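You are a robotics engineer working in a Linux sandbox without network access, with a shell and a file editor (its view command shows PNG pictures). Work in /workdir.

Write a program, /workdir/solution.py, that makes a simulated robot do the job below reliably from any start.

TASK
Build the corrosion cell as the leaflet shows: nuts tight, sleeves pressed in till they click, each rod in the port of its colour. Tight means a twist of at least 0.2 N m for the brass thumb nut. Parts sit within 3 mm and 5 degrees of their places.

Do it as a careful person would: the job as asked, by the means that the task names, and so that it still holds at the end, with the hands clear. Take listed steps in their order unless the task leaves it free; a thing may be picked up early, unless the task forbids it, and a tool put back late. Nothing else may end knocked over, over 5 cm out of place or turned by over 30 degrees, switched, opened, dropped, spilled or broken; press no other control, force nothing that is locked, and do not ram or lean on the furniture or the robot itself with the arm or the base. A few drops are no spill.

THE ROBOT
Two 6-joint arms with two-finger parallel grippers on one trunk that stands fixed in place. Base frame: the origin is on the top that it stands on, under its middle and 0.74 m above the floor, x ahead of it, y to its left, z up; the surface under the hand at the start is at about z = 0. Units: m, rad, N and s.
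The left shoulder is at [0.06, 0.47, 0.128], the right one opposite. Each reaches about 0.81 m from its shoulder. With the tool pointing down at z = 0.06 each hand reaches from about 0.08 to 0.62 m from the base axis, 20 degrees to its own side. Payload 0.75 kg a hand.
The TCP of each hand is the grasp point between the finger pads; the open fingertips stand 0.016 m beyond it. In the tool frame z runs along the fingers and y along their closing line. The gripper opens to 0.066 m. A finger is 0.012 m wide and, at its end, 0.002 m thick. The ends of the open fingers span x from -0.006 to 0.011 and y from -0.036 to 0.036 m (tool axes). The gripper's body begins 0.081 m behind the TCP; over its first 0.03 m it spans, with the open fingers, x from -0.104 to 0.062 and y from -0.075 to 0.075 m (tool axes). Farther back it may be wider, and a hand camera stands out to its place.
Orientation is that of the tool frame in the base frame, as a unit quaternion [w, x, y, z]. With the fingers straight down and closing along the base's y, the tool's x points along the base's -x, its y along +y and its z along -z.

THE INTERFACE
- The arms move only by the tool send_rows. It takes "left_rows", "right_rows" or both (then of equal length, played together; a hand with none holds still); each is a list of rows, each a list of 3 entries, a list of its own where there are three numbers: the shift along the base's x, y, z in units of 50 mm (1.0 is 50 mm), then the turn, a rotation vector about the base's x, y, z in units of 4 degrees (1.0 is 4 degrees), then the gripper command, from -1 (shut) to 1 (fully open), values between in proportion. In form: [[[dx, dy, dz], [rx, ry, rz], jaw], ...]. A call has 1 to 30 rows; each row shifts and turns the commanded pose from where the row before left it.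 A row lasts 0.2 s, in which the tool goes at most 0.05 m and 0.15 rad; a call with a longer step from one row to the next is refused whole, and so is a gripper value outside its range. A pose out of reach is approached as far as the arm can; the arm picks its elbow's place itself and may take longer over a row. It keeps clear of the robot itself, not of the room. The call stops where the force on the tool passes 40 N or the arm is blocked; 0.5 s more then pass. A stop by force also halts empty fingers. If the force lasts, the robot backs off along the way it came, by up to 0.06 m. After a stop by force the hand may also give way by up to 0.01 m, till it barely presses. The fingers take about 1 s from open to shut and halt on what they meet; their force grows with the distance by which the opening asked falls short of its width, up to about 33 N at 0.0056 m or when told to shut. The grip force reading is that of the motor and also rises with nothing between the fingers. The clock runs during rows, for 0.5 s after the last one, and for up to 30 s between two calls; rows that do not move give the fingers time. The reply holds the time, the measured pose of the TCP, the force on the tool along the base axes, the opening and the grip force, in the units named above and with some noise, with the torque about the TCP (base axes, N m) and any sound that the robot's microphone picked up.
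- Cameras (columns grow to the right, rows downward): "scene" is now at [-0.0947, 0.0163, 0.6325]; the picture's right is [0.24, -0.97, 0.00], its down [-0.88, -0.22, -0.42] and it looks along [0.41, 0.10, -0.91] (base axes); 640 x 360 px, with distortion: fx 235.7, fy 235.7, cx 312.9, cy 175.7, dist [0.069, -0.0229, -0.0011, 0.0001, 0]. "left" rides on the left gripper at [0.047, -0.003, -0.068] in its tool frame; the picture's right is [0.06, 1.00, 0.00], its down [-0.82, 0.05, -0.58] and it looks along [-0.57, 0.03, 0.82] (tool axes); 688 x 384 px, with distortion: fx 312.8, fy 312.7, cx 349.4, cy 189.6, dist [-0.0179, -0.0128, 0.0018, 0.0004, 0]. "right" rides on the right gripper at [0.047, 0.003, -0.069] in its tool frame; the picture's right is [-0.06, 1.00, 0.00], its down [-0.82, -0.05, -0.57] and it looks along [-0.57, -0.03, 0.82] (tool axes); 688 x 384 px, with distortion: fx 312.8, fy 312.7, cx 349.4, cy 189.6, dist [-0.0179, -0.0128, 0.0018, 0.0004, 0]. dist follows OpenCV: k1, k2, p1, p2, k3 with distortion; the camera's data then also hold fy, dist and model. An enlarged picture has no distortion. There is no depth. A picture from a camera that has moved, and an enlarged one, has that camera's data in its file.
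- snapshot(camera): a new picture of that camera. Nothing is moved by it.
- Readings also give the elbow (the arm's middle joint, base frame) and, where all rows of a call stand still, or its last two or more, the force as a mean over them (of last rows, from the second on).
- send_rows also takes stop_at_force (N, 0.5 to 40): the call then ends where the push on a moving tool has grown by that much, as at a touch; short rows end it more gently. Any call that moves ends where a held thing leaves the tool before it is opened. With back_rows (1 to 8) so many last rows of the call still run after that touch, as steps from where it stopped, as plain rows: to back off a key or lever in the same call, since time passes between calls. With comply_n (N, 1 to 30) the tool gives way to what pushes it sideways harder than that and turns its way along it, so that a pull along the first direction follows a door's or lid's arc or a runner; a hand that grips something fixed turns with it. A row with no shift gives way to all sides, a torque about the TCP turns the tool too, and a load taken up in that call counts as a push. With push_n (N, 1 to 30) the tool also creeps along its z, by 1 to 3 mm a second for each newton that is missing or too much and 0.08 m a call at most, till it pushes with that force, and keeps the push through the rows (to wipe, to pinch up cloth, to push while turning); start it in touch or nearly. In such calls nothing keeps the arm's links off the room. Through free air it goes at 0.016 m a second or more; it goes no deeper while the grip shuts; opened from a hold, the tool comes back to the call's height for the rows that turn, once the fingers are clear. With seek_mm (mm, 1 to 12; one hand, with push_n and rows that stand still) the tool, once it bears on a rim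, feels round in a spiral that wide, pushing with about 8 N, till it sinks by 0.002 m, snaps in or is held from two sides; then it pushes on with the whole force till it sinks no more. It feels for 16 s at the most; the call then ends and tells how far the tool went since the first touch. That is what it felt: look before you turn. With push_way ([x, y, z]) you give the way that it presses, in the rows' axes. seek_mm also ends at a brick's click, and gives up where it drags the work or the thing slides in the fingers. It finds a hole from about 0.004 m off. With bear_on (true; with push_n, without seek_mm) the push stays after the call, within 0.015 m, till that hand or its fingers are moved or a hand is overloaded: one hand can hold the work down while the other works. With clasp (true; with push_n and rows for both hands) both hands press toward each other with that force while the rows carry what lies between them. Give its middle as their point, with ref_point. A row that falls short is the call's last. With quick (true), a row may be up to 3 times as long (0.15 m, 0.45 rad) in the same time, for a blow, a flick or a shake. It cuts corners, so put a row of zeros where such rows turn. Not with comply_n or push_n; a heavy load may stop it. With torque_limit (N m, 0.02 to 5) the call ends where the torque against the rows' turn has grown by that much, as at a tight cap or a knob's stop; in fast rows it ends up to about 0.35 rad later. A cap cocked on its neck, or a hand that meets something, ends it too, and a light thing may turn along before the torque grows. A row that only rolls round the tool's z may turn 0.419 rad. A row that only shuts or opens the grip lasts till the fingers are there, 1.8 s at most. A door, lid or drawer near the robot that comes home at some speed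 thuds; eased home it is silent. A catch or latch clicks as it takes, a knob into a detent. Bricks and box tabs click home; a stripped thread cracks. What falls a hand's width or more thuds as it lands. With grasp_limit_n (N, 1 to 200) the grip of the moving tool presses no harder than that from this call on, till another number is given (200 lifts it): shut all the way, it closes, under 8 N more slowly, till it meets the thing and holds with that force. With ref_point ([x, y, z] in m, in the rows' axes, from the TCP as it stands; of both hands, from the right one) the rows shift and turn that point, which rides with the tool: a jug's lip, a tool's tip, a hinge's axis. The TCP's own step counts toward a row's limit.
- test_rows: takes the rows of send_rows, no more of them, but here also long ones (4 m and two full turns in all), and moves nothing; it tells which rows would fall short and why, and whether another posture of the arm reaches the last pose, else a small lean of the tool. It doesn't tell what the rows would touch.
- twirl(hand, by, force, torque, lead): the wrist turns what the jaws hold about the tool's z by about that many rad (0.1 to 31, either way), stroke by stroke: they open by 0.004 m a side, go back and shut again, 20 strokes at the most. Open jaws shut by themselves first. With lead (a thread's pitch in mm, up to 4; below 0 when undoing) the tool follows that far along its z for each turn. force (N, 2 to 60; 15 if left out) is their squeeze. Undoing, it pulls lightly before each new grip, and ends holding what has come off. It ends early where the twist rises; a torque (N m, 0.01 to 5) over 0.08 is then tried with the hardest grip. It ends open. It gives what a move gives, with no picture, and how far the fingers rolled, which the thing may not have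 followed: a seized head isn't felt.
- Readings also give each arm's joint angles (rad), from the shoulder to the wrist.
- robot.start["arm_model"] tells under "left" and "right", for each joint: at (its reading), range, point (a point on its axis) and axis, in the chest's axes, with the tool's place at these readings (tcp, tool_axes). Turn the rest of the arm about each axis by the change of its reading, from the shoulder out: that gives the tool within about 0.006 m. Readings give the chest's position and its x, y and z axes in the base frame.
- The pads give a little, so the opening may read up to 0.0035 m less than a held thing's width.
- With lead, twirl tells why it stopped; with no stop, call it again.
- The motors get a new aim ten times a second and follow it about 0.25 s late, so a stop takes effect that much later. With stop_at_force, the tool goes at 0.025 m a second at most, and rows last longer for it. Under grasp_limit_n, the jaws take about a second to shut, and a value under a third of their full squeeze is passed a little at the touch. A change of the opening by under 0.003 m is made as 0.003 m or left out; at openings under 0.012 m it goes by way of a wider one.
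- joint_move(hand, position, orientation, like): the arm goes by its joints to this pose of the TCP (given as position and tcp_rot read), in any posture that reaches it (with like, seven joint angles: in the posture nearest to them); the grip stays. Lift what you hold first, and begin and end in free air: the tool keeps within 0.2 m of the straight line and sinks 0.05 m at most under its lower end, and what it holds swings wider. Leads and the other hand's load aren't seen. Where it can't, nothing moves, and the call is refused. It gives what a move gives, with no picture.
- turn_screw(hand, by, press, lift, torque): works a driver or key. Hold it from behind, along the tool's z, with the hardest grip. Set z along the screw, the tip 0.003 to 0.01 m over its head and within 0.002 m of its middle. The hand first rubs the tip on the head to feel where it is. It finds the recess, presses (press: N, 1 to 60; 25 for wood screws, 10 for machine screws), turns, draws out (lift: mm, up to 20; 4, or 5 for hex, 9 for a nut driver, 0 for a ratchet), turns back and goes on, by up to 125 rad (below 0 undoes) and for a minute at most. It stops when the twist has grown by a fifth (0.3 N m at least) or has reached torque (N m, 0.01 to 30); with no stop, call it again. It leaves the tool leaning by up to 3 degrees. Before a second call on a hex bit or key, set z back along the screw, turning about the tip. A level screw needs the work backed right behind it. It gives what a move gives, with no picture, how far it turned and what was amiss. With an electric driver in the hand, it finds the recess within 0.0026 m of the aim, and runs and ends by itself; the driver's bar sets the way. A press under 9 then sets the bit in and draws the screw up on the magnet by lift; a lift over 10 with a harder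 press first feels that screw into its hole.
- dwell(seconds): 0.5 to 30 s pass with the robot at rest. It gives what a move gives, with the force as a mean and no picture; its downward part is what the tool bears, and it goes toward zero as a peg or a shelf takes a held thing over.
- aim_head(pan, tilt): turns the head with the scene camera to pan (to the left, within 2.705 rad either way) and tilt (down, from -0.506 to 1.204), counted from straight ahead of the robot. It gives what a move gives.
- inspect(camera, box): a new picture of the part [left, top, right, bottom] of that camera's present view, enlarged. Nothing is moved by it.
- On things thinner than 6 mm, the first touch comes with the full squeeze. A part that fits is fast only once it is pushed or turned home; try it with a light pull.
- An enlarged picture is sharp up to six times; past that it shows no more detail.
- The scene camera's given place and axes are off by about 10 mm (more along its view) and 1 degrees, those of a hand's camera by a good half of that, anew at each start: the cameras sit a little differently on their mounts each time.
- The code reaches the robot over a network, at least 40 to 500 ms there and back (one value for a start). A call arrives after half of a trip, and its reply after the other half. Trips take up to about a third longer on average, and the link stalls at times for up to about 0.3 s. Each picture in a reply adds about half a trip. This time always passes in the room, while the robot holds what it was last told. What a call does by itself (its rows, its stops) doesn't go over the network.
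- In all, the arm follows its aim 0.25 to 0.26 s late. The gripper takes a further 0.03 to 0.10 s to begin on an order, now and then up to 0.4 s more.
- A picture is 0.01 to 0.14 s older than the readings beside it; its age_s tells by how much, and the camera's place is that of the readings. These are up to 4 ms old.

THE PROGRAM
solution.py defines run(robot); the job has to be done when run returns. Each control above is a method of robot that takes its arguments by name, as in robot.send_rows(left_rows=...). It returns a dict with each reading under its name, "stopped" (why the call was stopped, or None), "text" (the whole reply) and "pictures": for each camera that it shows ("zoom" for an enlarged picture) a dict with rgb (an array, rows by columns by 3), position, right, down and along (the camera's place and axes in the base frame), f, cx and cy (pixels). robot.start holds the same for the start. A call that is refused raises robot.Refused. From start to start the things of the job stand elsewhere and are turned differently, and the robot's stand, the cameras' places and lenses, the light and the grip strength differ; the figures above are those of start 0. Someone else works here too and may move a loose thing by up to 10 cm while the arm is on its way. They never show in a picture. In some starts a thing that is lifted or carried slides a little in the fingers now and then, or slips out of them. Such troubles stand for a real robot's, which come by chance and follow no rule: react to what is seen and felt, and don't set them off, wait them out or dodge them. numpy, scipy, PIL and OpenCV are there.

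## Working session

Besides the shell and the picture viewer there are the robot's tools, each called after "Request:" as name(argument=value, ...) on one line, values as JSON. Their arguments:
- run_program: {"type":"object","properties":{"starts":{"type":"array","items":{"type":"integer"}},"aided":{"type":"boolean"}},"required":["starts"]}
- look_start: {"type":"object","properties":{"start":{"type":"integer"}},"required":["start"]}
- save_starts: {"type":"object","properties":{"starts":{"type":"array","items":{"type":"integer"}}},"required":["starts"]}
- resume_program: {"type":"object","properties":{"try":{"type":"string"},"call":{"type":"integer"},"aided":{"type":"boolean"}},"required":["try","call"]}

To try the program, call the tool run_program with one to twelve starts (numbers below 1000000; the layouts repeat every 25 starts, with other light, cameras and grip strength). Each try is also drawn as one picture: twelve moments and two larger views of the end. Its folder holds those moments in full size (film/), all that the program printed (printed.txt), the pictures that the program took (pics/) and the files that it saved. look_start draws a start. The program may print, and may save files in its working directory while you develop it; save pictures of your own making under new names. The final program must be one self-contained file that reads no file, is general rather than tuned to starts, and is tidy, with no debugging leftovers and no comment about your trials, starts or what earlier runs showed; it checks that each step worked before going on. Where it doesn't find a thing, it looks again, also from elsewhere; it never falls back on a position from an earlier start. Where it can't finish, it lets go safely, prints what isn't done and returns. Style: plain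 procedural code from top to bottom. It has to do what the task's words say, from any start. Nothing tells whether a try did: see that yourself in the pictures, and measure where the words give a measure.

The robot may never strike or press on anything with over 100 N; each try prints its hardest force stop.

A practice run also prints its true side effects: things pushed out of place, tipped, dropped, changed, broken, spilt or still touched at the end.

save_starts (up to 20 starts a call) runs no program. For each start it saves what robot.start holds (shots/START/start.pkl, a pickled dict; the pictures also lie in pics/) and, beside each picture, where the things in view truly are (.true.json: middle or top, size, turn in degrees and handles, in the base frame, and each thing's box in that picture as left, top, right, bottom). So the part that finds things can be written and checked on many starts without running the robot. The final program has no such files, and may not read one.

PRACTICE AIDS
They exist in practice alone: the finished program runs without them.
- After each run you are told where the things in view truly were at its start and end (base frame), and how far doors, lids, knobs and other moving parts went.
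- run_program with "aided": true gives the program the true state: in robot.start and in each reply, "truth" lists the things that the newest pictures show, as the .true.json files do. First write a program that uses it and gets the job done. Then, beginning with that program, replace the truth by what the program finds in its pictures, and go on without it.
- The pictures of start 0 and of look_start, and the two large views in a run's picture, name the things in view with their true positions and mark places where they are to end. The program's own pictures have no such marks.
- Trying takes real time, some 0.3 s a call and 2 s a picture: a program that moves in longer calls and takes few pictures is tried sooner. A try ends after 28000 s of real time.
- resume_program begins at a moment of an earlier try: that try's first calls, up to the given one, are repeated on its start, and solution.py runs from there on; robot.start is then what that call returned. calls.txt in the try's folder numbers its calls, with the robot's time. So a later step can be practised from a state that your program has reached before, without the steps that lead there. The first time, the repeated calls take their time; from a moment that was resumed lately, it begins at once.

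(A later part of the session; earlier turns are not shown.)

View /workdir/my/sheet_314.png

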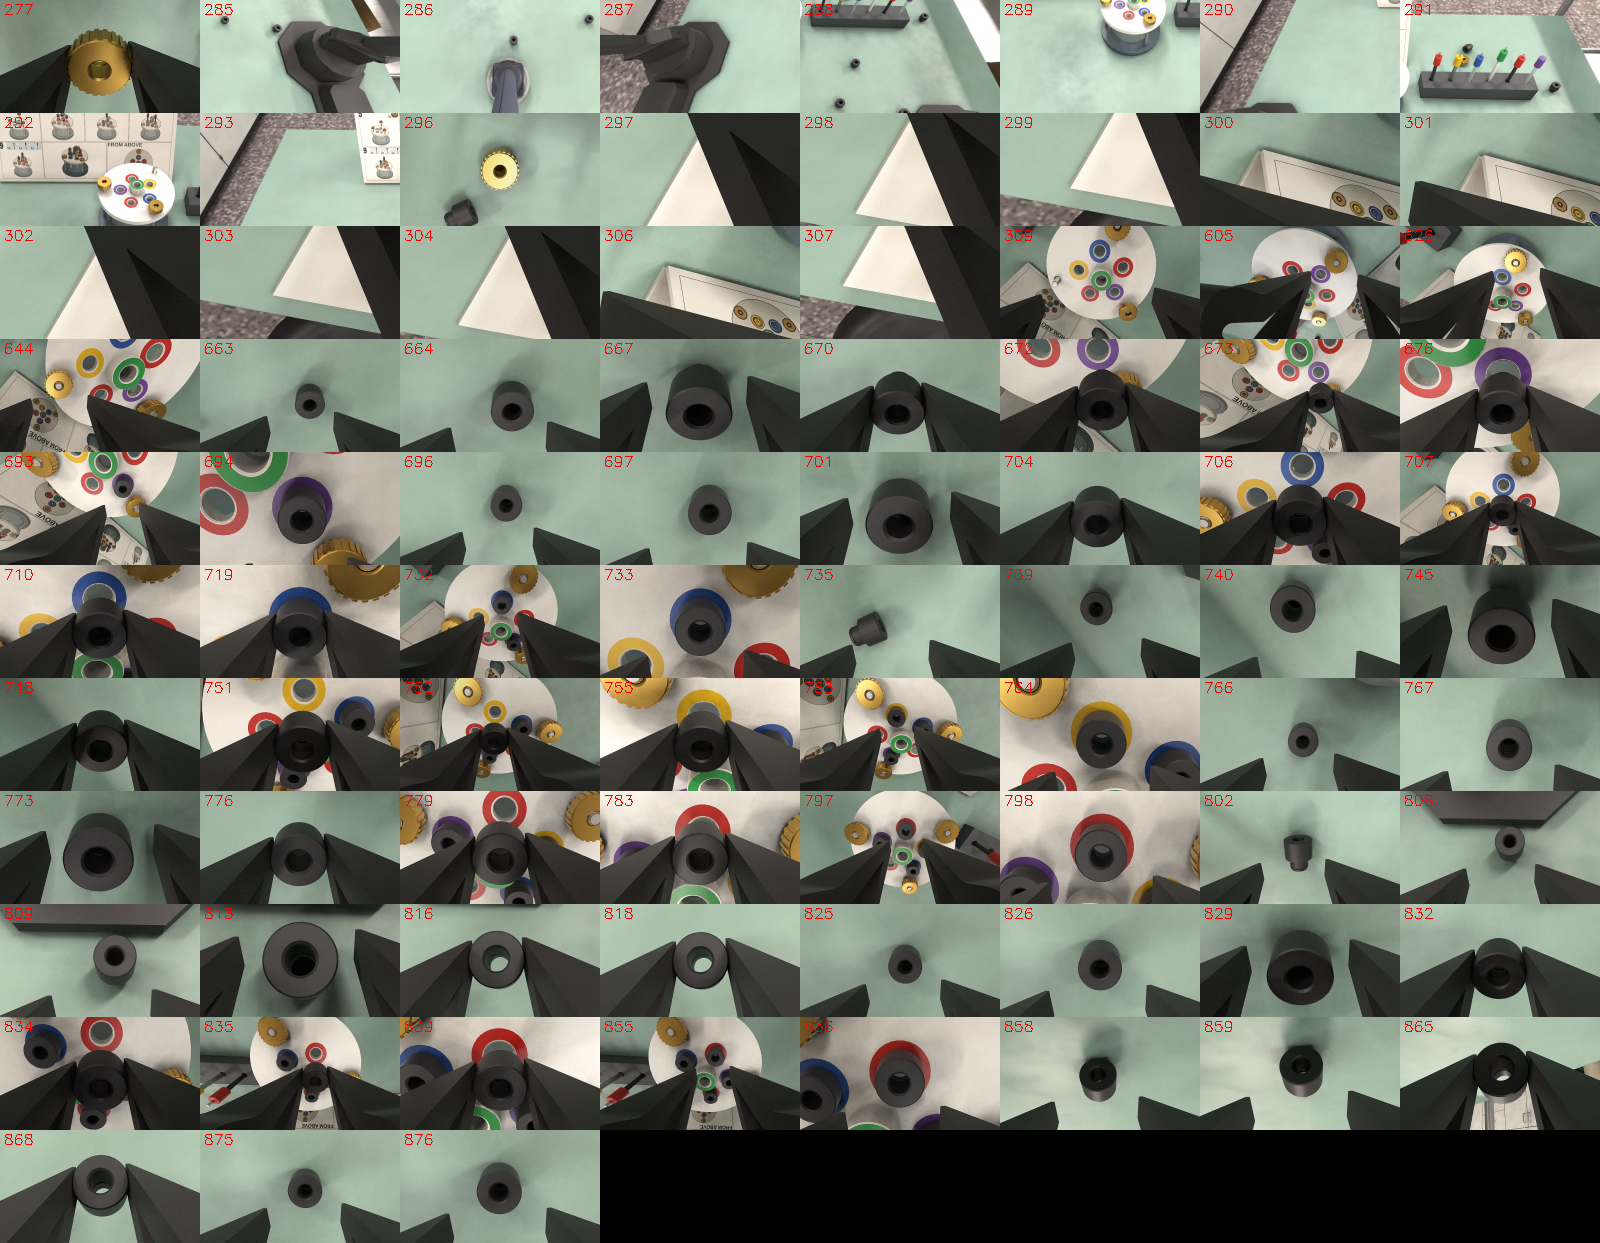

